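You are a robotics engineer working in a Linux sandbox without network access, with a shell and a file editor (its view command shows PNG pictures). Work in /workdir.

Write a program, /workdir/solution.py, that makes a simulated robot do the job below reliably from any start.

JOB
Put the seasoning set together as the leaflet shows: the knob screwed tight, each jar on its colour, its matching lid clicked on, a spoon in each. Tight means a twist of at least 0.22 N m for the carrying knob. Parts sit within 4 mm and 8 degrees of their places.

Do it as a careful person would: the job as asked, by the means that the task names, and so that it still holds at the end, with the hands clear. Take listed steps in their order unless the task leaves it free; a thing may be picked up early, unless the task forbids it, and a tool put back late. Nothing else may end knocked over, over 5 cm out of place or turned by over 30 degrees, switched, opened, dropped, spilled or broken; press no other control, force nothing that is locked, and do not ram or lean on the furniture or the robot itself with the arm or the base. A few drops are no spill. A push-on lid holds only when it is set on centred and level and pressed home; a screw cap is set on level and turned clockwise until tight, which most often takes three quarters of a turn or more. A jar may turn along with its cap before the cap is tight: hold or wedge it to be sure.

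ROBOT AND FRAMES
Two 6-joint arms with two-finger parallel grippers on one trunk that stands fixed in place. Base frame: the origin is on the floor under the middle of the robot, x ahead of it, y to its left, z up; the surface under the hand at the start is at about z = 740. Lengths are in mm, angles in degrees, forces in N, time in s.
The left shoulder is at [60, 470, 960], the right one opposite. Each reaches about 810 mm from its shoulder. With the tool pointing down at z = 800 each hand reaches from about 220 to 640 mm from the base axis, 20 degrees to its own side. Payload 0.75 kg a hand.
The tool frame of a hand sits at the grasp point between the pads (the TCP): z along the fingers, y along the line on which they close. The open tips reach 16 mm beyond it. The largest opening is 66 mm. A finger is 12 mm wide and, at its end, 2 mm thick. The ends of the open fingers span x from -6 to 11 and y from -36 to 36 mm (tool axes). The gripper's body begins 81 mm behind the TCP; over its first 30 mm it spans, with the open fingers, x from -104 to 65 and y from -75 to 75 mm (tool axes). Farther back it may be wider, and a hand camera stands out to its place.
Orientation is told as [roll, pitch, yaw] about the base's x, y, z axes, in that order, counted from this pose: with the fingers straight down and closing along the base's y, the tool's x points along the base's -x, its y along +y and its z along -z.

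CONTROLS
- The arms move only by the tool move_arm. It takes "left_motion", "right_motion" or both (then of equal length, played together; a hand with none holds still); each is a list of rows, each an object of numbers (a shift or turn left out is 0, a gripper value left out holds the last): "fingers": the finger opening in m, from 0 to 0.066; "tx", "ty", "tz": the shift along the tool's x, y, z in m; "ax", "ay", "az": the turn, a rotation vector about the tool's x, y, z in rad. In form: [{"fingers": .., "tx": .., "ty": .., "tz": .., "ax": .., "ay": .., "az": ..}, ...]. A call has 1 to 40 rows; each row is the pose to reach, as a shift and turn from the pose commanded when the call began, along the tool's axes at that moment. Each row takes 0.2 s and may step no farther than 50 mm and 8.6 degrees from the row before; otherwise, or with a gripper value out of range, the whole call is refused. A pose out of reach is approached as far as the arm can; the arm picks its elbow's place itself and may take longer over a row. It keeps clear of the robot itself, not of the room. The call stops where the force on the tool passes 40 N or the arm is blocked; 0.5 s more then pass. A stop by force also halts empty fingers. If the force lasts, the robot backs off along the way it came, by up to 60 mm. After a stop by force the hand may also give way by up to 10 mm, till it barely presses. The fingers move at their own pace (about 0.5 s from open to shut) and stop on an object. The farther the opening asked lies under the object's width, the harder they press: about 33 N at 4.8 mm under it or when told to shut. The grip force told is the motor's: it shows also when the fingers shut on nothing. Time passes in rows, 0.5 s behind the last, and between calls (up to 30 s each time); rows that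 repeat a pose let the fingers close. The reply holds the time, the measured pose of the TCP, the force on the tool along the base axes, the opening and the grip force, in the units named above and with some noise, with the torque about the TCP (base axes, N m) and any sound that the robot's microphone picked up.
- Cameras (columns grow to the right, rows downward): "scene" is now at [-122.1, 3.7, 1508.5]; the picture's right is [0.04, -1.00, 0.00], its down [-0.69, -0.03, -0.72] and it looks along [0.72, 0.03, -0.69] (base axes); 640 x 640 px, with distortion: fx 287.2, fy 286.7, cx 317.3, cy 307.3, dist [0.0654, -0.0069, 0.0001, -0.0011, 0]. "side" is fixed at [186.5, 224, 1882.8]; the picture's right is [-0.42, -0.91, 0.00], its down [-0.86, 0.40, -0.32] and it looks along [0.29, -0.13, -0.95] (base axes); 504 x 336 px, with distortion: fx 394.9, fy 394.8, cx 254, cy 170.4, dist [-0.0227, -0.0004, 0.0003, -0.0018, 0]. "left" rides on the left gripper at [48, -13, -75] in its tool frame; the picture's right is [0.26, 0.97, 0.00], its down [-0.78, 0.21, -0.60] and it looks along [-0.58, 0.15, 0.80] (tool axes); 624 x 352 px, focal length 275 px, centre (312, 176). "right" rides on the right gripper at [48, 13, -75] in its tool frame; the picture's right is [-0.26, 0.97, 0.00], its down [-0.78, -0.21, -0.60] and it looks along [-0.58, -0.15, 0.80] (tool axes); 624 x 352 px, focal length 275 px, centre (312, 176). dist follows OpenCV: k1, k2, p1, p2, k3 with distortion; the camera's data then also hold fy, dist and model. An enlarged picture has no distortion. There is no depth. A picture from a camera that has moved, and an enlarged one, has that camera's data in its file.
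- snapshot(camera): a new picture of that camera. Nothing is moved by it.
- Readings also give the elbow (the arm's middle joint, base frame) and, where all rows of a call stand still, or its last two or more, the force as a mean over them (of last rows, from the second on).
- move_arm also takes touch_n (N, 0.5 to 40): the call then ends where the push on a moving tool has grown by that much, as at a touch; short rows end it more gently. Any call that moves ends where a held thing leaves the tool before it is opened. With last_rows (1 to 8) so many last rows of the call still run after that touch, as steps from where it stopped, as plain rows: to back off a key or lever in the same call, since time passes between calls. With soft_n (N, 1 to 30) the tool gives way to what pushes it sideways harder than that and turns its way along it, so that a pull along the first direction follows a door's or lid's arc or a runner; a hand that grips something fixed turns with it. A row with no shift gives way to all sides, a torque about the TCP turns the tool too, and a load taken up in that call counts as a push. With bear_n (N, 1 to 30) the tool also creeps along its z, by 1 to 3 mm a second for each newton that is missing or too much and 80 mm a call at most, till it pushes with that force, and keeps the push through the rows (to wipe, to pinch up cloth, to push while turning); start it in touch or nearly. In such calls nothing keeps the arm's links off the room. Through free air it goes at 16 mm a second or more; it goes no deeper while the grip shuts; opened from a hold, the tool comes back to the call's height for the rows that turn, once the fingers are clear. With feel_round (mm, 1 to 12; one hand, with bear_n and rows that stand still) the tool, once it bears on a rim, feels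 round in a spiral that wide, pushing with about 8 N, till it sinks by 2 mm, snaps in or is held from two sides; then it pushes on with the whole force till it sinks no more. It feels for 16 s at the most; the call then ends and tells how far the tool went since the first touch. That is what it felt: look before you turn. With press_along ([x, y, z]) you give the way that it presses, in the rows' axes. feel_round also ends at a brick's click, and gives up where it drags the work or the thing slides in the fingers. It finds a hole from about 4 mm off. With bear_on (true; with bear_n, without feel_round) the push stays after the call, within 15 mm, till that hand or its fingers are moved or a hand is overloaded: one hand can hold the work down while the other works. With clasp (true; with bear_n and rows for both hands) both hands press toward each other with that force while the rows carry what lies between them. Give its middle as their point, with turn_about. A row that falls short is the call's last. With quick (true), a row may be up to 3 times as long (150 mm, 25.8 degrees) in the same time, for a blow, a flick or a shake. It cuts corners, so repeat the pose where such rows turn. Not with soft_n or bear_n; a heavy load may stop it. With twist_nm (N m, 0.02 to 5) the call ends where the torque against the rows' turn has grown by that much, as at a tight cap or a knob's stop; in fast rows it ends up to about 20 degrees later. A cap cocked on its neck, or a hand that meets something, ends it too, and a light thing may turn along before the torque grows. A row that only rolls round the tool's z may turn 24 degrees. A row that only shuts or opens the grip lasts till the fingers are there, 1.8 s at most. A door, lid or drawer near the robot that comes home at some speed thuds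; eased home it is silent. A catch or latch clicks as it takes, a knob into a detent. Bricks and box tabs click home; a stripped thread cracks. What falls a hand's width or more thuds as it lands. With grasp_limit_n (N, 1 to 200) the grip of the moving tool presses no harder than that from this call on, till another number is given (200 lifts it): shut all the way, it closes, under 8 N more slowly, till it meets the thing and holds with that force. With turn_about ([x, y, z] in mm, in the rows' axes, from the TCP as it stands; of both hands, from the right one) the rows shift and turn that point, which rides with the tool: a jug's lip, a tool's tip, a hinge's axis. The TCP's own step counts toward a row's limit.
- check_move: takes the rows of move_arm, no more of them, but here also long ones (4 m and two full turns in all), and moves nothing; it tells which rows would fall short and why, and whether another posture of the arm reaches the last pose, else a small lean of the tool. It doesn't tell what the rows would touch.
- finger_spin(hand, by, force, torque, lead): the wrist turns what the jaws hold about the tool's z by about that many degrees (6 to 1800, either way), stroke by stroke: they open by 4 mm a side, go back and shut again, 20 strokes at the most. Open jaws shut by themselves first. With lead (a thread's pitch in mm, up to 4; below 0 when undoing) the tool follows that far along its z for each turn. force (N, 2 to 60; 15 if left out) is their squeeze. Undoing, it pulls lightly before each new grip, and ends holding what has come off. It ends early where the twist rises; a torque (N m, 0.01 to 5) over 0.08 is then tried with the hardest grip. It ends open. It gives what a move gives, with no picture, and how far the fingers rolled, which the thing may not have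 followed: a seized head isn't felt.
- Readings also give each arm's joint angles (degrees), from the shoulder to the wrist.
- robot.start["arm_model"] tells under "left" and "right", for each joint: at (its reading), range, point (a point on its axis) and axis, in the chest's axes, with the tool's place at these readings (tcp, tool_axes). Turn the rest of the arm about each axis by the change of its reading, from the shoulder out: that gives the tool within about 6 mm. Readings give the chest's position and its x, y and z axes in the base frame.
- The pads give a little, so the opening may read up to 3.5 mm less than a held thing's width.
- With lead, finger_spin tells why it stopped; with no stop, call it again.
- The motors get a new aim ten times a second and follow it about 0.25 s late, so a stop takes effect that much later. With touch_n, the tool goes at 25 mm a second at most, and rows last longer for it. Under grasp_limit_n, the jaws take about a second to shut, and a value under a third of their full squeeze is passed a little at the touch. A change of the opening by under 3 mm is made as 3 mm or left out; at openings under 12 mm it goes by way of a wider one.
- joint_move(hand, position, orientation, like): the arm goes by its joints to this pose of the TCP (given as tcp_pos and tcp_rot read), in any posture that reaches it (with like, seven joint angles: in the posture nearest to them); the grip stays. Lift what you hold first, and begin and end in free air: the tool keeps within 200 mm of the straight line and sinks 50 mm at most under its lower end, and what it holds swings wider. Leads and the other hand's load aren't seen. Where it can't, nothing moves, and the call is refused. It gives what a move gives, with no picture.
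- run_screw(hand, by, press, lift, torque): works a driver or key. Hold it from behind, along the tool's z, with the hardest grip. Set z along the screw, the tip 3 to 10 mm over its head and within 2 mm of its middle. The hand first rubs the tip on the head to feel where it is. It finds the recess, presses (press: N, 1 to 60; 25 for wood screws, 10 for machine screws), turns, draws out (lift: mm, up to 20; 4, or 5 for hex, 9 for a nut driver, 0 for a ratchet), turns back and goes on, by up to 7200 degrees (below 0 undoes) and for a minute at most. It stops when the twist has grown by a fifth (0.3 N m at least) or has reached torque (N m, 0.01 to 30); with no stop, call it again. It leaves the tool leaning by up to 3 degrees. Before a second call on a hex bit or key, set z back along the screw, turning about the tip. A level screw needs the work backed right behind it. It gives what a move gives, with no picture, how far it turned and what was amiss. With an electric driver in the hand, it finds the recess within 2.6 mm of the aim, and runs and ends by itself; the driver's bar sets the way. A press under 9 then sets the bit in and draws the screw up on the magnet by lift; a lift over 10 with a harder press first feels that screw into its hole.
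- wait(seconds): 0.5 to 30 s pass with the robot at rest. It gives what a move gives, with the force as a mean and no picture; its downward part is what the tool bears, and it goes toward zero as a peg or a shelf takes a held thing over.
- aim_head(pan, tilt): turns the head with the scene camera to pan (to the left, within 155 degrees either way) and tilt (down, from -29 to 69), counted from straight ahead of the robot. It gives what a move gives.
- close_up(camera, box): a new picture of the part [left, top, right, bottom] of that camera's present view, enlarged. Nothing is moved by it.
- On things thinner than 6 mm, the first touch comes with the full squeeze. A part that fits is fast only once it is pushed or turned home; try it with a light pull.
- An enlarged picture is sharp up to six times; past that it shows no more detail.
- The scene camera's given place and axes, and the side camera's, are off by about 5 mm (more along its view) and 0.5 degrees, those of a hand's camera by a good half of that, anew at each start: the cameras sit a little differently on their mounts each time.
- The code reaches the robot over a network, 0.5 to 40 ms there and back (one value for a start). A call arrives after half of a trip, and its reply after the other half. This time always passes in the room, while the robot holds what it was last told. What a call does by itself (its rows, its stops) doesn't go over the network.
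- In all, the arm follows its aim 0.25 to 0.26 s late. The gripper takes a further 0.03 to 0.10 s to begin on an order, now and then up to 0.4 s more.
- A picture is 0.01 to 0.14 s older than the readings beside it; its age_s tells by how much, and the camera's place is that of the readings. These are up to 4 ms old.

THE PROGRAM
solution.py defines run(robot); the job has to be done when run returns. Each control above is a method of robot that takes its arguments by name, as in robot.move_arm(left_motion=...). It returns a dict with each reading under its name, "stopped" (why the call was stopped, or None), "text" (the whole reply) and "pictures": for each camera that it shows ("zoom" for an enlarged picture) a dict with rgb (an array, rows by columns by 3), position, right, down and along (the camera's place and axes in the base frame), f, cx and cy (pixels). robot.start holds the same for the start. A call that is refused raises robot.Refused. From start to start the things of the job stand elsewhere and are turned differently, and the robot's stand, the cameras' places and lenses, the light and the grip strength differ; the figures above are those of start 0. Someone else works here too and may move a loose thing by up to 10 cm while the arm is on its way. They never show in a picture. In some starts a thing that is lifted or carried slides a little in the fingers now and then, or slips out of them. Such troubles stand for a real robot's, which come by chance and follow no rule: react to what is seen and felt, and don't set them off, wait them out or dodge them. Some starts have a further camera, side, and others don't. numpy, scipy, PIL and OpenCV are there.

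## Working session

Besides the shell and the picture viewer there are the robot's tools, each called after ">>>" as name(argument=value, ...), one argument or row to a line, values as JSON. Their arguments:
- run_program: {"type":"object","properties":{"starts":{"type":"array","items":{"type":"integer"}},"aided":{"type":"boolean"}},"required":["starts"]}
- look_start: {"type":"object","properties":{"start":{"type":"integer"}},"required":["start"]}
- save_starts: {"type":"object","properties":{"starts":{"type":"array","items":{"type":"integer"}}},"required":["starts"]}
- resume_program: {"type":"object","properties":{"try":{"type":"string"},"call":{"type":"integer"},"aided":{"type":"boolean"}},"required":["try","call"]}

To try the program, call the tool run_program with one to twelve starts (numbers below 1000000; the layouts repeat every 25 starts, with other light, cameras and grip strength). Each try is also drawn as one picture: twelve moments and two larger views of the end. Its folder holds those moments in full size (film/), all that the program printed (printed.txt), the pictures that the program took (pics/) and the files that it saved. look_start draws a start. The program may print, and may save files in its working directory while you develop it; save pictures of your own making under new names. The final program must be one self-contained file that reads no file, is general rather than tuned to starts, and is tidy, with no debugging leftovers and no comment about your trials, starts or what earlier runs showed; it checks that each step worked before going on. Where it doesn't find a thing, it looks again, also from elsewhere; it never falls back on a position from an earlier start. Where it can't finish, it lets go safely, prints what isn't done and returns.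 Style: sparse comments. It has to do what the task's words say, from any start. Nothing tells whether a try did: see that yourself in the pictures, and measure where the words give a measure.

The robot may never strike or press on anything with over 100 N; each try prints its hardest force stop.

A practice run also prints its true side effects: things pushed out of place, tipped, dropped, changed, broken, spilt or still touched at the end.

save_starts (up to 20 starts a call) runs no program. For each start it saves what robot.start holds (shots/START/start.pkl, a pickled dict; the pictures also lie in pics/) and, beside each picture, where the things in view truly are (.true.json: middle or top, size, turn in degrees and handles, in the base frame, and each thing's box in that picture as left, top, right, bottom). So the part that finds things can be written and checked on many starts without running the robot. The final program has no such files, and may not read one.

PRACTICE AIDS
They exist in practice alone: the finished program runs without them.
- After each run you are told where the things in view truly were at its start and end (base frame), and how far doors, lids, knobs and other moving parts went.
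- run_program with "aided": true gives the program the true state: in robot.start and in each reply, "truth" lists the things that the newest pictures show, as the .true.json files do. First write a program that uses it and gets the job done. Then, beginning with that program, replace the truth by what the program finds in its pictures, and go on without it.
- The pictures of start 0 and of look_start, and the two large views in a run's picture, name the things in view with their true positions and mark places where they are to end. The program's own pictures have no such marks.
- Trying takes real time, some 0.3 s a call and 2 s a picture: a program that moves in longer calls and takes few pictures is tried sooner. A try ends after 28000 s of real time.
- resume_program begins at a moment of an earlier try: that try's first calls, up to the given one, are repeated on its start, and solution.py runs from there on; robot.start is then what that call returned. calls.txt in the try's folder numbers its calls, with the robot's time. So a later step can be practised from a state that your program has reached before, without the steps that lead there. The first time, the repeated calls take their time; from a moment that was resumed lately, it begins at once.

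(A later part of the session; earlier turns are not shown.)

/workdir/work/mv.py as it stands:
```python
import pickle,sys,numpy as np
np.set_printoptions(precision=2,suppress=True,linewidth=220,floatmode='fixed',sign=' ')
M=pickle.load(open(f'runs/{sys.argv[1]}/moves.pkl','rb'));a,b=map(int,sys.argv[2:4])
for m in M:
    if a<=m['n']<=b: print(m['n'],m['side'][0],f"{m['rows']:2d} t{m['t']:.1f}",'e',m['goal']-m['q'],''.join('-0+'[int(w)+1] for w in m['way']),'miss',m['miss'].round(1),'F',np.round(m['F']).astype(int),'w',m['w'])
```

```bash
cd /workdir && grep -B16 -A3 "FAILED" runs/041_start50/log.txt | head -24 | cut -c1-170; python3 work/mv.py 041_start50 86 95; for s in 55 63; do grep -B9 "held up\|snap on" runs/041_start$s/log.txt | grep -v "stage 16\|true stand" | cut -c1-150; done
```

```text
[66] examine spoon 0.72 0.67 [635. 352. 752.] [-0.39 -0.89 -0.23]
[66] examine spoon 0.14 0.67 [635. 352. 752.] [-0.39 -0.89 -0.23]
== finding_the_parts call 66 t=139.3 real=180 incalls=123
[66] station [ 400. -100.] ['red lid', 'yellow jar', 'long spacer', 'short spacer'] [-11.33 -11.49]
[66] relocate red lid right lid 0.2
[69] sight red lid 0.71 [0.8 0.2 0. ]
[71] sight red lid 0.79 [-0.4 -0.3 -0.3]
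[74] gripped red lid 51.5 [1.  2.9 1.5]
[76] hold red lid 0.89 [-0.  -0.   0.5  0.1 -0.5 -0. ]
[78] hold red lid 0.94 [-0.  -0.   0.  -0.1  0.  -0. ]
[82] relocate yellow jar right jar 0.9
[84] sight yellow jar 0.69 [ 0.1  0.3 -0.4]
[86] sight yellow jar 0.7 [-0.2 -0.4 -0.2]
[89] gripped yellow jar 51.2 [-0.8  0.2  1.1]
[91] hold yellow jar 0.7 [ 0.1  0.2  1.3  0.3  0.1 -0. ]
[92] STOP stopped in row 8 (right hand): the held thing left the tool; the commanded pose is now the measured one
** FAILED Mishap('the right arm did not get through: stopped in row 8 (right hand): the held thing left the tool; the commanded pose is now the measured one')
** recover
== rec1 call 93 t=176.1 real=214 incalls=153
[94] SOUND crash
--
[403] sight red jar 0.77 [0.1 0.1 0. ]
[406] gripped red jar 51.2 [-1.1  0.2 -0.5]
[408] hold red jar 0.8 [-1.  -0.3  0.5  0.2 -0.  -0. ]
87 r  4 t169.9 e [-0.04  0.25 -0.27  0.19 -0.02  0.02] +++--+ miss [-0.20 -0.80  1.10] F [ 1  2  3] w 65.7
88 r  1 t170.8 e [-0.05  0.15 -0.29  0.29  0.20 -0.02] +++--+ miss [ 0.20 -0.60 -0.00] F [ 5  8  8] w 51.2
89 r  1 t171.5 e [-0.06  0.14 -0.25  0.29  0.17 -0.03] +++--+ miss [ 0.20 -0.50  0.10] F [ 5  9  8] w 51.2
90 r  3 t172.7 e [-0.04 -0.59  0.11  0.21 -0.17  0.04] +---++ miss [-0.40 -1.40 -5.10] F [ 3  4 -6] w 51.2
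92 r 19 t175.3 e [ 0.00  0.00  0.00  0.00  0.00  0.00] -++--- miss [ 0.00  0.00  0.00] F [ 0  0  1] w 0.0
94 r 18 t180.2 e [ 0.03 -0.01  0.40  0.02 -0.21  0.23] --+++- miss [ 0.70 -0.50  2.10] F [ 7 -2  2] w 65.7
[432] measure green jar 0.35 0.67 0.65 0.8 0.15 0.7 [ 0.1 -0.3 -0.7  0.1  0.1 -0.3]
[432] measure green jar 0.84 0.75 0.64 0.3 0.55 0.93 0.56 [ 0.1 -0.3 -0.7  0.1  0.1 -0.3]
[434] stage 10 [-0.  -0.  -0.5]
[436] measure green jar 0.48 0.69 0.57 0.57 0.22 0.7 [-0.1 -0.7  1.5 -0.1  0.5  0.2]
[436] measure green jar 0.83 0.75 0.61 0.23 0.53 0.86 0.58 [-0.1 -0.7  1.5 -0.1  0.5  0.2]
[437] stage 5 [ 0.9 -0.2  0. ]
[438] in [0.7 0.9 3.7]
[439] down 9 [ 6.9  1.  15.3]
** FAILED Mishap('the green jar is held up on its way in')
--
[515] stage 10 [-0.7  0.8  1.2]
[517] swing [0.5  0.29 0.23 0.25 0.25 0.24 0.2  0.15 0.18 0.18 0.11] [0. 0. 0. 0. 0. 0.]
[517] measure blue jar 0.54 0.7 0.58 0.0 0.61 0.0 0.67 0.77 [-1.1  0.6  0.7 -0.1 -0.8 -0.2]
[517] measure blue jar 0.79 0.69 0.6 0.44 0.62 0.57 0.83 0.23 [-1.1  0.6  0.7 -0.1 -0.8 -0.2]
[518] stage 5 [-0.6  1.4  0.5]
[519] in [0.7 0.1 1.7]
[520] down 9 [ 2.1 -0.4  1.6]
[521] down -2 [ 3.2  0.1 10.8]
** FAILED Mishap('the blue jar is held up on its way in')
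--
[635] measure green lid 0.26 0.68 0.66 0.82 0.47 0.58 0.81 0.44 0.7 0.67 0.82 [-0.2 -0.6  1.   0.5 -0.1  0. ]
[635] measure green lid 0.39 0.7 0.95 0.58 0.83 0.78 0.65 0.65 0.62 0.85 0.8 [-0.2 -0.6  1.   0.5 -0.1  0. ]
[636] stage 5 [0.1 0.5 0.6]
[637] in [1.4 2.  7.5]
[638] work [2.4 0.8 2.9]
[639] press 6 [1.7 0.9 3.2] [9.2, 7.8, 6.3] False
[640] press 11 [1.5 0.7 3.1] [9.7, 9.9, 12.8] False
[641] press 16 [ 1.1 -0.5  2.6] [1.9, 2.9, 16.2] False
[642] press 20 [ 1.  -0.6  2.3] [3.2, 4.6, 22.4] False
** FAILED Mishap('the green lid does not snap on')
[423] stage 10 [0.8 1.1 2.6]
[425] swing [0.5  0.37 0.36 0.37 0.23 0.27 0.21 0.16 0.2  0.18 0.16] [0. 0. 0. 0. 0. 0.]
[425] measure green jar 0.64 0.72 0.7 0.69 0.85 0.65 0.7 [ 1.   2.8 -7.5 -0.1 -0.8 -0.1]
[425] measure green jar 0.69 0.81 0.76 0.73 0.67 0.93 0.34 [ 1.   2.8 -7.5 -0.1 -0.8 -0.1]
[426] stage 5 [-0.9 -0.  -0.1]
[427] in [0.4 0.3 1. ]
[428] down 9 [0.9 0.7 4.8]
[429] down -2 [ 1.9 -0.4 14.7]
** FAILED Mishap('the green jar is held up on its way in')
```

```bash
cd /workdir && sed -n '/== moving_the_stand/,/== short_spacer/p' runs/041_start64/log.txt | grep -v "stage\|true stand" | cut -c1-150; grep -B5 -A6 "green lid cannot" runs/041_start64/log.txt | cut -c1-150; grep "calibrate" runs/041_start64/log.txt | head -8 | cut -c1-150
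```

```text
== moving_the_stand call 172 t=342.2 real=434 incalls=301
[172] fetch short spacer None
[172] relocate short spacer left short spacer 5.5
[174] sight short spacer 0.67 [ 1.7  0.9 -0.3]
[176] sight short spacer 0.71 [-0.1  0.1 -0.5]
[179] gripped short spacer 16.6 [-0.6 -0.2  0.1]
[181] hold short spacer 0.71 [ 0.6 -0.4 -0.4  0.8  1.  -0. ]
[182] STOP stopped in row 5 (left hand): the held thing left the tool; the commanded pose is now the measured one
** FAILED Mishap('the left arm did not get through: stopped in row 5 (left hand): the held thing left the tool; the commanded pose is now the measured
** recover
== rec2 call 183 t=356.1 real=447 incalls=314
[193] found short spacer 0.62 [282. 450. 748.]
[197] examine short spacer 0.63 0.6 [285. 453. 747.] [0.99 0.11 0.04]
[197] examine short spacer 0.69 0.6 [285. 453. 747.] [0.99 0.11 0.04]
[197] fetch short spacer None
** FAILED Mishap('the short spacer cannot be taken where it is')
** recover
== rec3 call 197 t=367.9 real=466 incalls=328
[210] examine short spacer 0.57 0.6 [285. 452. 746.] [1.   0.05 0.03]
[210] examine short spacer 0.24 0.6 [285. 452. 746.] [1.   0.05 0.03]
[210] fetch short spacer None
** FAILED Mishap('the short spacer cannot be taken where it is')
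** recover
== rec4 call 210 t=383.3 real=486 incalls=345
[223] examine short spacer 0.54 0.51 [280. 450. 754.] [ 0.07 -0.04 -1.  ]
[223] examine short spacer 0.33 0.51 [280. 450. 754.] [ 0.07 -0.04 -1.  ]
[223] fetch short spacer None
[223] relocate short spacer left short spacer foot 20.5
[225] sight short spacer 0.44 [-3.4 -0.6  0.9]
[227] sight short spacer 0.47 [2.7 0.7 1.3]
[229] gripped short spacer 0.0 [-1.1  0.1  0.4]
** FAILED Mishap('the fingers missed the short spacer')
** recover
== rec5 call 231 t=407.1 real=510 incalls=365
[241] found short spacer 0.63 [282. 450. 748.]
[246] examine short spacer 0.62 0.56 [284. 453. 746.] [0.99 0.11 0.  ]
[246] examine short spacer 0.37 0.56 [284. 453. 746.] [0.99 0.11 0.  ]
[246] fetch short spacer None
[246] relocate short spacer left short spacer foot 22.3
[249] sight short spacer 0.59 [ 0.8 -0.5 -0.8]
** FAILED Mishap('the short spacer cannot be taken where it is')
** recover
== rec6 call 249 t=431.0 real=537 incalls=386
[262] examine short spacer 0.59 0.58 [285. 452. 746.] [-0.99 -0.15 -0.  ]
[262] examine short spacer 0.34 0.58 [285. 452. 746.] [-0.99 -0.15 -0.  ]
[262] fetch short spacer None
[262] relocate short spacer left short spacer foot 21.2
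[264] sight short spacer 0.57 [-0.3  0.  -0.4]
** FAILED Mishap('the short spacer cannot be taken where it is')
** recover
== rec7 call 264 t=447.6 real=559 incalls=403
[277] examine short spacer 0.54 0.53 [285. 452. 746.] [-0.98 -0.18 -0.02]
[277] examine short spacer 0.08 0.53 [285. 452. 746.] [-0.98 -0.18 -0.02]
[277] fetch short spacer None
[277] relocate short spacer left short spacer foot 22.9
[280] sight short spacer 0.5 [-0.6  2.   0.8]
[282] sight short spacer 0.56 [-0.4 -0.1 -0.6]
[285] gripped short spacer 15.8 [ 1.2  0.1 -1.1]
[287] hold short spacer 0.96 [-0.4 -0.   1.9  0.   1.   0. ]
[287] handover short spacer 11.6 [[0.41, -0.71, -0.57], [420.0, -60.0, 1010.0]] [-0.05  0.61 -0.79] [ 0.  0. -1.]
[289] swing [0.65 0.42 0.43 0.29 0.2  0.33 0.05 0.45 0.2  0.61 0.24] [0. 0. 0. 0. 0. 0.]
[289] hold short spacer 0.95 [ 0.4 -0.   0.3 -0.2  0.3  0. ]
[292] take short spacer 0.63 0.75 0.0 [ 2.5  2.9  2.5 -0.6 -0.1 -0.2]
[294] take short spacer 0.74 0.81 [ 2.   2.8  2.7 -1.  -0.3 -0.1]
[297] gripped short spacer 15.8 [2.7 0.2 3.8]
[302] hold short spacer 0.73 [ 0.1  1.6  1.8 -0.  -0.1  0. ]
[304] hold short spacer 0.81 [ 0.  -0.1  0.5  0.  -0.   0. ]
[308] fetch short spacer ('right', 1.4, array([ 0.,  0., -1.]))
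[310] sight short spacer 0.75 [-0.6  0.5 -0.2]
[312] sight short spacer 0.74 [ 0.1 -0.3 -0.6]
[315] gripped short spacer 15.8 [ 0.2 -0.7  0.9]
[317] hold short spacer 0.82 [ 0.1  0.1 -0.5 -0.4  0.   0. ]
[319] hold short spacer 0.81 [ 0.   0.2 -0.6 -0.3  0.1  0. ]
[322] measure short spacer 0.87 0.81 [-0.9 -1.1  3.4 -0.2  0.1  0.1]
[322] measure short spacer 0.93 0.79 [-0.9 -1.1  3.4 -0.2  0.1  0.1]
[326] measure short spacer 0.88 0.73 [ 0.2 -0.1  1.  -0.1 -0.  -0.2]
[326] measure short spacer 0.92 0.86 [ 0.2 -0.1  1.  -0.1 -0.  -0.2]
[328] in [-0.8  0.2  0.2]
[330] down 36.0 [-0.7 -0.2 -0.7]
[334] inspect short spacer 0.86 0.76 0.76 [-0.3  1.1 -0.5  0.5  2.2  0. ]
== short_spacer call 334 t=534.5 real=654 incalls=489
[728] SOUND snap
[728] press 11 [ 0.3  0.3 -0.4] [-3.6, -4.0, 17.6] True
[732] inspect yellow lid 0.34 0.0 0.82 0.0 0.84 0.75 0.8 0.34 0.78 0.82 [-0.   0.5  1.8 -0.2  1.   0. ]
== yellow_lid call 732 t=1127.0 real=1266 incalls=1062
[732] fetch green lid None
** FAILED Mishap('the green lid cannot be taken where it is')
** recover
== rec9 call 732 t=1127.0 real=1266 incalls=1062
[746] examine green lid 0.39 0.88 [ 647. -122.  747.] [0. 0. 1.]
[746] examine green lid 0.24 0.88 [ 647. -122.  747.] [0. 0. 1.]
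[746] fetch green lid ('right', 25.0, array([ 0.46,  0.19, -0.87]))
[746] relocate green lid right lid 4.4
[748] sight green lid 0.94 [-1.3 -0.7 -0.9]
** FAILED Mishap('the green lid cannot be taken where it is')
** recover
== rec10 call 748 t=1152.3 real=1291 incalls=1083
[761] examine green lid 0.54 0.87 [ 646. -123.  747.] [0. 0. 1.]
[761] examine green lid 0.33 0.87 [ 646. -123.  747.] [0. 0. 1.]
[761] fetch green lid ('right', 18.4, array([ 0.48,  0.13, -0.87]))
[761] relocate green lid right lid 4.4
[18] calibrate 0.25
[20] calibrate 0.37
[22] calibrate 0.13 0.82 0.85 0.41 0.44 0.52 0.61 0.48 0.11 0.56 0.5 0.82 0.31 0.44 0.64
[24] calibrate 0.14 0.34 0.74 0.84 0.66
[26] calibrate 0.05 0.79 0.76 0.33 0.83 0.0 0.55 0.66
[28] calibrate 0.95 0.76 0.0 0.0 0.55 0.0 0.61
[30] calibrate 0.1 0.81 0.89 0.82 0.68 0.0 0.46 0.51 0.63 0.54 0.58 0.41
[46] calibrate 0.82
```

```bash
cd /workdir; wc -l src/*; ls work | head -100; cat work/build.py
```

```text
   213 src/10_geom.py
   123 src/20_shapes.py
   279 src/30_vision.py
   122 src/35_search.py
   253 src/40_arm.py
    90 src/50_room.py
   300 src/60_eyes.py
   351 src/70_hands.py
   509 src/80_job.py
  2240 total
arm_err.pkl
arm_err.py
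build.py
c_guard.png
c_jar.png
c_knob.png
c_lid.png
c_long.png
c_short.png
c_stand.png
cal_finger.py
cal_obj.py
calib.py
carve.py
det.py
det2.py
dev.py
e1.py
e10.py
e11.py
e12.py
e13.py
e14.py
e15.py
e16.py
e17.py
e2.py
e3.py
e4.py
e5.py
e6.py
e7.py
e8.py
e9.py
fall.py
fall2.py
far.py
gm.py
harness.py
lib.py
m0.png
m1.png
m2.png
mont.py
mount.pkl
mv.py
off.py
seen.py
sol_a.py
sp.py
sub.py
sv.py
t.png
t1.png
things_0.pkl
things_1.pkl
things_10.pkl
things_11.pkl
things_12.pkl
things_13.pkl
things_14.pkl
things_2.pkl
things_3.pkl
things_4.pkl
things_5.pkl
things_6.pkl
things_7.pkl
things_8.pkl
things_9.pkl
tile.py
x_lib.py
import sys,glob,re
s=''.join(open(f).read() for f in sorted(glob.glob('/workdir/src/*.py')))
if len(sys.argv)>1: s+='\n'+open('/workdir/work/harness.py').read()+'\n'+open(sys.argv[1]).read()
else: s=''.join(l for l in s.splitlines(True) if not l.rstrip().endswith('#!') and not l.lstrip().startswith('self.note('))
open('/workdir/solution.py','w').write(s.rstrip()+'\n');compile(s,'solution.py','exec')
```

```bash
cd /workdir; cat src/70_hands.py
```

```text
# ---------------------------------------------------------------- picking and placing

STEEP = (0, 10, 20, 28, -10, -20, -30)
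TILTS = STEEP + (36, 42, 46, 49, 52, -42, -49)
UNDER = tuple(range(90, 271, 10))
ASKEW = tuple(sign * tilt for tilt in range(46, 157, 5) for sign in (1, -1))
SPOON_GRIPS = {'stem': ASKEW, 'cornered stem': ASKEW, 'spoon': ASKEW}
PADS = np.array([3.0, 0.0, 10.0])
Goal = collections.namedtuple('Goal', 'poses costs hovers')
Plan = collections.namedtuple('Plan', 'cost arm grip grasp')


def grasps(grip, tilts):
    """Tool poses in a part's frame, by tilt from its axis and by turn about it. The guard's hub holds in eight turns."""
    height, depth = GRIPS[grip][:2]
    R = rot(2, TURNS[3::6] if grip == 'guard' else TURNS) @ rot(1, 180 - np.asarray(tilts, float)[:, None])
    return pose(UP * height - R @ (0 if grip == 'knob' else 3, 0, 16 - depth), R)


def opening(grip, share=1.0):
    return min(GRIPS[grip][2] + share * GRIPS[grip][3], WIDE)


def crowding(clearance):
    return np.interp(clearance, (-5, 0, 2, 4, 8, 12, 18, 26), (np.inf, 40, 12, 5, 2, 0.8, 0.3, 0))


def corners(thing):
    return apply(thing.world, list(itertools.product(*zip(thing.shape.lo, thing.shape.hi))))


class Hands(Eyes):
    """What the two arms do with single things."""

    reserved = np.zeros(CELLS, bool)

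    def rate(self, arm, poses, width, relief, via=(), load=0.0):
        """The cost of each pose: infinite if it, or one on the way to it, is out of reach or blocked."""
        cost = np.full(poses.shape[:-2], np.inf)
        able = np.all([arm.reaches(T) for T in (poses, *via)], 0)
        if able.any():
            cost[able] = crowding(relief.clearance(arm.outline(poses[able], width, False)))
            cost[able] += sum(strain(arm.ik(T[able]), load) for T in (poses, *via)) / 1.5
        return cost

    def rate_take(self, arm, thing, grip, G, relief):
        T = thing.world @ G
        cost = self.rate(arm, T, opening(grip), relief, [shifted(T, 30 * UP)], WEIGHTS.get(grip, 0))
        cost += 2 * ~arm.reaches(backed(T, 70)) + 5 * (grip == 'spoon' and not thing.upright) + 6 * (grip == 'cornered stem')
        return cost + (np.arccos(np.clip(-T[..., 2, 2], -1, 1)) / DEG / 30) ** 2 + (T[..., 2, 1] / 0.25) ** 2

    def rate_put(self, arm, goal, grip, G, relief):
        G = G[..., None, :, :]
        cost = self.rate(arm, goal.poses @ G, opening(grip, 0.6), relief, [goal.hovers @ G], WEIGHTS.get(grip, 0))
        return goal.costs + cost + (np.maximum(62 - arm.ik(goal.hovers @ G)[..., 2], 0) / 8) ** 2

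    def around(self, thing):
        """What is in the way of taking a thing; after some failures the fingers may brush it."""
        return Relief(cv2.erode(self.heights([thing]), None, iterations=min(self.failures // 2, 2)))

    def plan(self, thing, goal, arms, grips):
        """The best arm and grasp for bringing a thing to the goal, if there is any."""
        relief, best = self.around(thing), None
        for arm, (grip, tilts) in itertools.product(arms, grips.items()):
            G = grasps(grip, tilts)
            cost = self.varied(self.rate_take(arm, thing, grip, G, relief))
            keep = np.isfinite(cost) & (cost.argsort(1).argsort(1) < max(2, 500 // len(goal.poses) if goal else 1))
            keep &= cost < cost.min() + 15
            G, cost = G[keep], cost[keep]
            if len(G) and goal:
                cost += self.rate_put(arm, goal, grip, G, relief).min(1)
            if len(G) and cost.min() < (best.cost if best else np.inf):
                best = Plan(cost.min(), arm, grip, G[np.argmin(cost)])
        return best

    def rate_goal(self, arm, goal):
        return self.rate_put(arm, goal, arm.hold, inv(arm.held.T), self.relief())

    def room(self, without):
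        """For each cell, the distance to the nearest obstacle or to the table's edge."""
        free = (self.heights(without) == 0) & ~self.reserved & (grown(1 - self.surface, 4) == 0)
        return cv2.distanceTransform(np.uint8(free), cv2.DIST_L2, 5) * CELL

    def free_places(self, thing, arm, user, stances=None):
        """Places on the table where one arm can put the thing so that the user can take it well."""
        spots, room = GRID[::4, ::4].reshape(-1, 3), self.room(self.group(thing))
        spare = room[cells(spots)] - (40 if thing.kind == 'spoon' else thing.shape.hi[0])
        cost = np.interp(spare, (8, 15, 25, 45), (np.inf, 6, 2.5, 0)) + 0.002 * norm(spots - thing.pos)
        cost += (np.maximum(user.radial(spots) - 490, 0) / 60) ** 2 + (np.maximum(300 - spots[:, 0], 0) / 40) ** 2
        cost += (np.maximum(arm.radial(spots) - 600, 0) / 50) ** 2 + (np.maximum(300 - user.radial(spots), 0) / 30) ** 2
        cost[(arm.radial(spots) > 700) | (norm(spots - thing.pos) < 30 * (thing.parent is None))] = np.inf
        if stances is None:
            stances = thing.stances()[1][::2] if thing.kind == 'spoon' else flat(0, 0, TURNS[::2], 0)
        poses, costs = [], []
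        for _ in range(6):
            i = np.argmin(cost)
            poses += list(shifted(stances, spots[i]))
            costs += [cost[i]] * len(stances)
            cost[norm(spots - spots[i]) < 45] = np.inf
        poses = np.array(poses)
        spare = room[cells(apply(poses, thing.shape.cloud(10.0)))].min(1)
        return Goal(poses, costs + crowding(spare - 3), shifted(poses, 25 * UP))

    def sight(self, arm, thing, shift):
        """Measures a thing on the table, and its neighbours, from where the hand is."""
        view, last = arm.view(), thing.T
        outlines, _ = fit([(view, [thing], 2 * shift)], {thing: thing.resting(shift)}, self.things)
        self.note('sight ' + thing.name, view, outlines, (thing.T - last)[:3, 3].round(1))
        if support(outlines) < 0.42:
            thing.T = last
            if thing.kind != 'stand':
                self.lose(thing)
            raise Mishap(f'the {thing.name} is not where it was')
        for other in self.others(thing) if shift > 5 else ():
            last = other.T
            if other.parent is None and norm(other.middle - thing.middle) < 70 + other.shape.radius:
                if refine([view], other, self.others(other), 5) < FOUND + 0.1:
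                    other.T = last

    def play(self, arm, amount):
        """How the held thing may have moved between the fingers."""
        thing = arm.held
        basis = freedom((amount, 0.25, amount), (0.3, amount, 0.3 + amount / 4))
        return thing.unturned(adjoint(inv(thing.T) @ pose(PADS)) @ basis)

    def holds(self, arm):
        return abs(arm.width - GRIPS[arm.hold][2] + 1.2) < (2.4 if 'stem' in arm.hold else 3.5)

    def find_swing(self, arm, views):
        """Where a view does not bear out the hold, tries whether the thing has swung between the pads; tells if so."""
        thing, last = arm.held, arm.held.T

        def agreement():
            outlines = [Outline(view, thing, self.things) for view in views]
            return min(o.support() * ramp(o.view.inside(o.uv).sum(), 10, 35) for o in outlines)

        results = [(max(agreement() + 0.15, 0.65 - 0.15 * (len(views) > 1)), last)]
        for turn in (10, -10, 20, -20, 32, -32, 45, -45, 60, -60) if agreement() < 0.45 - 0.1 * (len(views) > 1) else ():
            thing.T = pose(PADS, rot(1, turn)) @ pose(-PADS) @ last
            for amount in (4, 1.5):
                fit([(view, [thing], 2 * amount + 1) for view in views], {thing: self.play(arm, amount)}, self.things)
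            results.append((agreement(), thing.T))
        thing.T = max(results, key=lambda r: r[0])[1]
        self.note('swing', None, None, np.round([r[0] for r in results], 2), to_twist(inv(last) @ thing.T)) if len(results) > 1 else 0  #!
        return thing.T is not last

    def check_hold(self, arm):
        """Makes sure that the thing is still in the fingers and sees how it sits there; tells whether it has swung."""
        thing, before = arm.held, arm.held.T.copy()
        if not self.holds(arm):
            raise Mishap(f'the {thing.name} is not in the hand')
        view = arm.view()
        outlines, _ = fit([(view, [thing], 9)], {thing: self.play(arm, 4)}, self.things)
        swung = self.find_swing(arm, [view])
        slid = to_twist(inv(before) @ thing.T)
        self.note('hold ' + thing.name, view, outlines, slid)
        if norm(slid[:3]) < 3 and norm(slid[3:]) < 3 * DEG:
            thing.T = before
            fit([(view, [thing], 0)], {thing: self.play(arm, 0.8)}, self.things)
        return swung

    def close_on(self, arm, thing, grip, G):
        """Goes the last stretch to the grasp and shuts the fingers; tries less deep if they meet a wider part."""
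        arm.trim()
        for back in (0, 5):
            T = backed(thing.world @ G, back)
            arm.move(T, 12)
            miss = (inv(arm.tool.T) @ T)[:3, 3]
            arm.grip(0)
            arm.hold, width = grip, arm.width
            self.note('gripped', None, None, thing.name, arm.width, miss.round(1))
            if self.holds(arm):
                return shifted(inv(G), miss * (1, 0, 1))
            arm.grip(opening(grip))
            if not 0 < width - GRIPS[grip][2] < 9 or grip != 'spoon':
                break
        arm.move(backed(T, 30), 15)
        thing.doubtful = True
        raise Mishap(f'the fingers missed the {thing.name}')

    def pull(self, arm, thing):
        """The freest way to slide a heavy thing in to where the shoulder can lift it."""
        turns, heights = np.arange(-40, 41, 10.0), self.heights(self.group(thing))
        inward = unit((arm.shoulder - thing.pos) * (1, 1, 0)) * max(arm.radial(thing.pos) - 625, 0)
        ways = rot(2, turns) @ inward / np.cos(turns * DEG)[:, None]
        room = cv2.distanceTransform(np.uint8(heights == 0), cv2.DIST_L2, 5) * CELL
        spare = np.minimum(room[cells(apply(thing.world, thing.shape.cloud(10.0)) + ways[:, None])], 12)
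        return ways[np.argmax(spare.min(1) + 10 * spare.mean(1) - np.abs(turns) / 20)]

    def pick(self, thing, plan):
        """Looks at the thing and lifts it as planned. Does nothing more if the look shows the plan to be poor."""
        _, arm, grip, G = plan
        self.park(arm.other)
        before = self.rate_take(arm, thing, grip, G, self.around(thing))
        self.look_at(arm, thing, np.array([shifted(backed(thing.world @ G, back), UP * rise)
                                           for rise in (0, 25, 50, 80) for back in (70, 100, 130, 40, 10)]))
        self.sight(arm, thing, 10)
        if self.rate_take(arm, thing, grip, G, self.around(thing)) > before + 6:
            return False
        T = thing.world @ G
        self.travel(arm, backed(T, 35) if arm.reaches(backed(T, 35)) else shifted(T, 30 * UP), opening(grip))
        if 'stem' not in grip:
            self.sight(arm, thing, 3)
        thing.T = self.close_on(arm, thing, grip, G)
        thing.parent, arm.held, arm.load = arm.tool, thing, WEIGHTS.get(grip, 0)
        arm.lift(25, aside=self.pull(arm, thing) if grip == 'stand' else 0)
        self.check_hold(arm)
        return True

    def release(self, arm, parent=None):
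        thing, arm.load = arm.held, 0
        arm.rest()
        thing.attach(parent)
        arm.held = None
        arm.grip(opening(arm.hold, 0.6))

    def stand_off(self, arm, T):
        """A pose straight behind this one from which the hand can travel, clear of the other arm."""
        poses = np.array([backed(T, back) for back in range(70, 161, 30)])
        return poses[np.argmax(arm.other.gap(arm.outline(poses, WIDE)))]

    def plan_handover(self, giver, goal):
        """Where the giver should hold the thing out, and how the other hand should take it for the goal."""
        thing, taker, grip = giver.held, giver.other, giver.held.kind
        G = grasps(grip, (0,) if grip == 'knob' else TILTS if grip == 'spoon' else STEEP)[:, ::2].reshape(-1, 4, 4)
        giving = cKDTree(apply(inv(thing.T), gripper_points(opening(giver.hold, 0.6))))
        gap = giving.query(apply(G, gripper_points(opening(grip))))[0].min(1)
        cost = crowding(gap - 3) + (np.arccos(-G[:, 2, 2].clip(-1, 1)) / DEG / 25) ** 2
        G, cost = G[np.argsort(cost)[:60]], np.sort(cost)[:60]
        cost += self.rate_put(taker, goal, grip, G, self.relief()).min(1)
        grid = np.array(list(itertools.product(TURNS[::2], range(15, 100, 20), TURNS[::2])), float)
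        R = rot(2, grid[:, 0]) @ rot(1, 180 - grid[:, 1]) @ rot(2, grid[:, 2])
        offers = pose(np.array(list(itertools.product((340, 420), (-60, 0, 60), (1010, 1060))), float)[:, None], R).reshape(-1, 4, 4)
        offers = offers[giver.reaches(offers) & giver.reaches(backed(offers, 160))]

        def awkward(arm, T):
            return strain(arm.ik(T)) + 12 * np.maximum(arm.sign * T[..., 1, 2] + 0.3, 0)

        offers = offers[np.argsort(awkward(giver, offers))[:2500]]
        takes = (offers @ thing.T)[:, None] @ G
        cost = cost + awkward(giver, offers)[:, None] + awkward(taker, takes) + 4 * np.maximum(takes[..., 2, 2] + 0.3, 0)
        cost[~(taker.reaches(takes) & taker.reaches(backed(takes, 160)))] = np.inf
        i, k = np.unravel_index(np.argmin(self.varied(cost)), cost.shape)
        self.note('handover', None, None, thing.name, cost[i, k].round(1), offers[i][:3, 2:].T.round(2).tolist(), takes[i, k][:3, 2].round(2), G[k][:3, 2].round(2))
        if not np.isfinite(cost[i, k]):
            raise Mishap(f'the {thing.name} cannot be passed to the other hand')
        return offers[i], G[k]

    def hand_over(self, giver, goal):
        thing, taker = giver.held, giver.other
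        for _ in range(3):
            offer, G = self.plan_handover(giver, goal)
            self.travel(giver, offer)
            if not self.check_hold(giver):
                break
        self.travel(taker, self.stand_off(taker, thing.world @ G), WIDE)
        for back, width in ((60, WIDE), (28, opening(thing.kind))):
            taker.move(backed(thing.world @ G, back), 15, width)
            view = taker.view()
            view.blockers = list(taker.fingers.values())
            outlines, _ = fit([(view, [thing, *giver.fingers.values()], back / 5)],
                              {giver.tool: freedom(back / 15, 0.7), thing: self.play(giver, 0.7)}, giver.body)
            self.note('take ' + thing.name, view, outlines, to_twist(inv(giver.fk(giver.q)) @ giver.tool.T))
        grasped = self.close_on(taker, thing, thing.kind, G)
        self.release(giver, taker.tool)
        thing.T, taker.held, taker.load = grasped, thing, WEIGHTS.get(thing.kind, 0)
        giver.move(self.stand_off(giver, giver.fk(giver.goal)), 20)
        self.park(giver)
        self.check_hold(taker)
        return taker

    def carry(self, arm, goal):
        """Brings the held thing over that pose of the goal which suits the hold; tells which it is."""
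        for _ in range(3):
            cost = self.rate_goal(arm, goal)
            if not np.isfinite(cost.min()):
                break
            self.travel(arm, goal.hovers[np.argmin(cost)] @ inv(arm.held.T))
            if not self.check_hold(arm):
                return np.argmin(cost)
        raise Mishap(f'the {arm.held.name} cannot be put down as it is held')

    def set_down(self, arm, goal):
        thing, target = arm.held, goal.poses[self.carry(arm, goal)]
        arm.trim()
        arm.move(shifted(target @ inv(thing.T), -2 * UP), 8)
        self.release(arm)
        thing.T = shifted(target, (thing.pos - target[:3, 3]) * (1, 1, 0))
        arm.lift(25)

    def put_aside(self, arm):
        """Frees the hand if there is room: rests the thing properly if the hold allows, else lowers it as it hangs."""
        thing, goal = arm.held, self.free_places(arm.held, arm, arm)
        if np.isfinite(self.rate_goal(arm, goal).min()):
            self.set_down(arm, goal)
        elif thing.kind not in PERIODS:
            tools = pose(R=rot(2, TURNS[::4]) @ rot(1, 180 - np.array([0.0, 25, 45, -25, -45])[:, None])).reshape(-1, 4, 4)
            lowest = np.minimum(apply(tools @ thing.T, thing.shape.cloud(5.0))[..., 2].min(1) - 2,
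                                apply(tools, gripper_points(WIDE))[..., 2].min(1) - 12)
            stances = shifted(tools @ thing.T, -apply(tools @ thing.T, thing.shape.middle) * (1, 1, 0) - np.outer(lowest, UP))
            goal = self.free_places(thing, arm, arm, stances)
            self.set_down(arm, goal._replace(costs=goal.costs + apply(goal.poses, thing.shape.middle)[:, 2] / 3))
            self.lose(thing)

    def relocate(self, thing, user, depth=0):
        """Puts the thing where the user can take it easily, standing it up if it has fallen over."""
        for _ in range(3):
            self.make_sure_of(thing)
            goals = {arm: self.free_places(thing, arm, user) for arm in self.arms}
            grips = SPOON_GRIPS if thing.kind == 'spoon' else {thing.kind: TILTS}
            plans = [p for arm, goal in goals.items() if (p := self.plan(thing, goal, [arm], grips))]
            if not thing.upright and thing.kind != 'spoon' and (p := self.plan(thing, None, self.arms, {thing.kind + ' foot': UNDER})):
                plans.append(p._replace(cost=p.cost + 20))
            if not plans:
                break
            plan = min(plans, key=lambda p: p.cost)
            self.note('relocate', None, None, thing.name, plan.arm.side, plan.grip, round(plan.cost, 1))
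            if self.pick(thing, plan):
                arm = plan.arm if plan.grip in grips else self.hand_over(plan.arm, goals[plan.arm.other])
                return self.set_down(arm, goals[arm])
        near = [t for t in self.others(thing) if t.parent is None and t.kind not in PERIODS and norm(t.middle - thing.middle) < 130]
        if depth or not near or not self.failures:
            thing.doubtful = True
            raise Mishap(f'the {thing.name} cannot be taken where it is')
        other = min(near, key=lambda t: self.varied(norm(t.middle - thing.middle) / 10 - t.shape.hi[2] / 10))
        self.relocate(other, min(self.arms, key=lambda a: a.radial(other.pos)), 1)

    def make_sure_of(self, thing):
        self.locate(thing)
        if thing.doubtful and thing.kind not in PERIODS:
            self.examine(thing)

    def fetch(self, thing, goal, arms, tilts, limit=14):
        """Gets the thing into one of these hands, held so that it can go to the goal."""
        for moves in range(6):
            if self.holder(thing):
                return self.holder(thing)
            self.make_sure_of(thing)
            plan = self.plan(thing, goal, arms, {thing.kind: tilts})
            self.note('fetch', None, None, thing.name, plan and (plan.arm.side, round(float(plan.cost), 1), plan.grasp[:3, 2].round(2)))
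            lying_spoon = thing.kind == 'spoon' and not thing.upright
            if plan and plan.cost < limit + 8 * moves:
                self.pick(thing, plan)
            elif lying_spoon and (plan := self.plan(thing, None, [a.other for a in arms], SPOON_GRIPS)):
                self.note('for handover', None, None, plan.arm.side, plan.grip, round(float(plan.cost), 1), (thing.world @ plan.grasp)[:3, 2].round(2))
                if self.pick(thing, plan):
                    self.hand_over(plan.arm, goal)
            else:
                user = min(arms, key=lambda a: a.radial(thing.pos))
                self.relocate(thing, user.other if thing.kind == 'spoon' else user)
        raise Mishap(f'there is no good way to take the {thing.name}')
```

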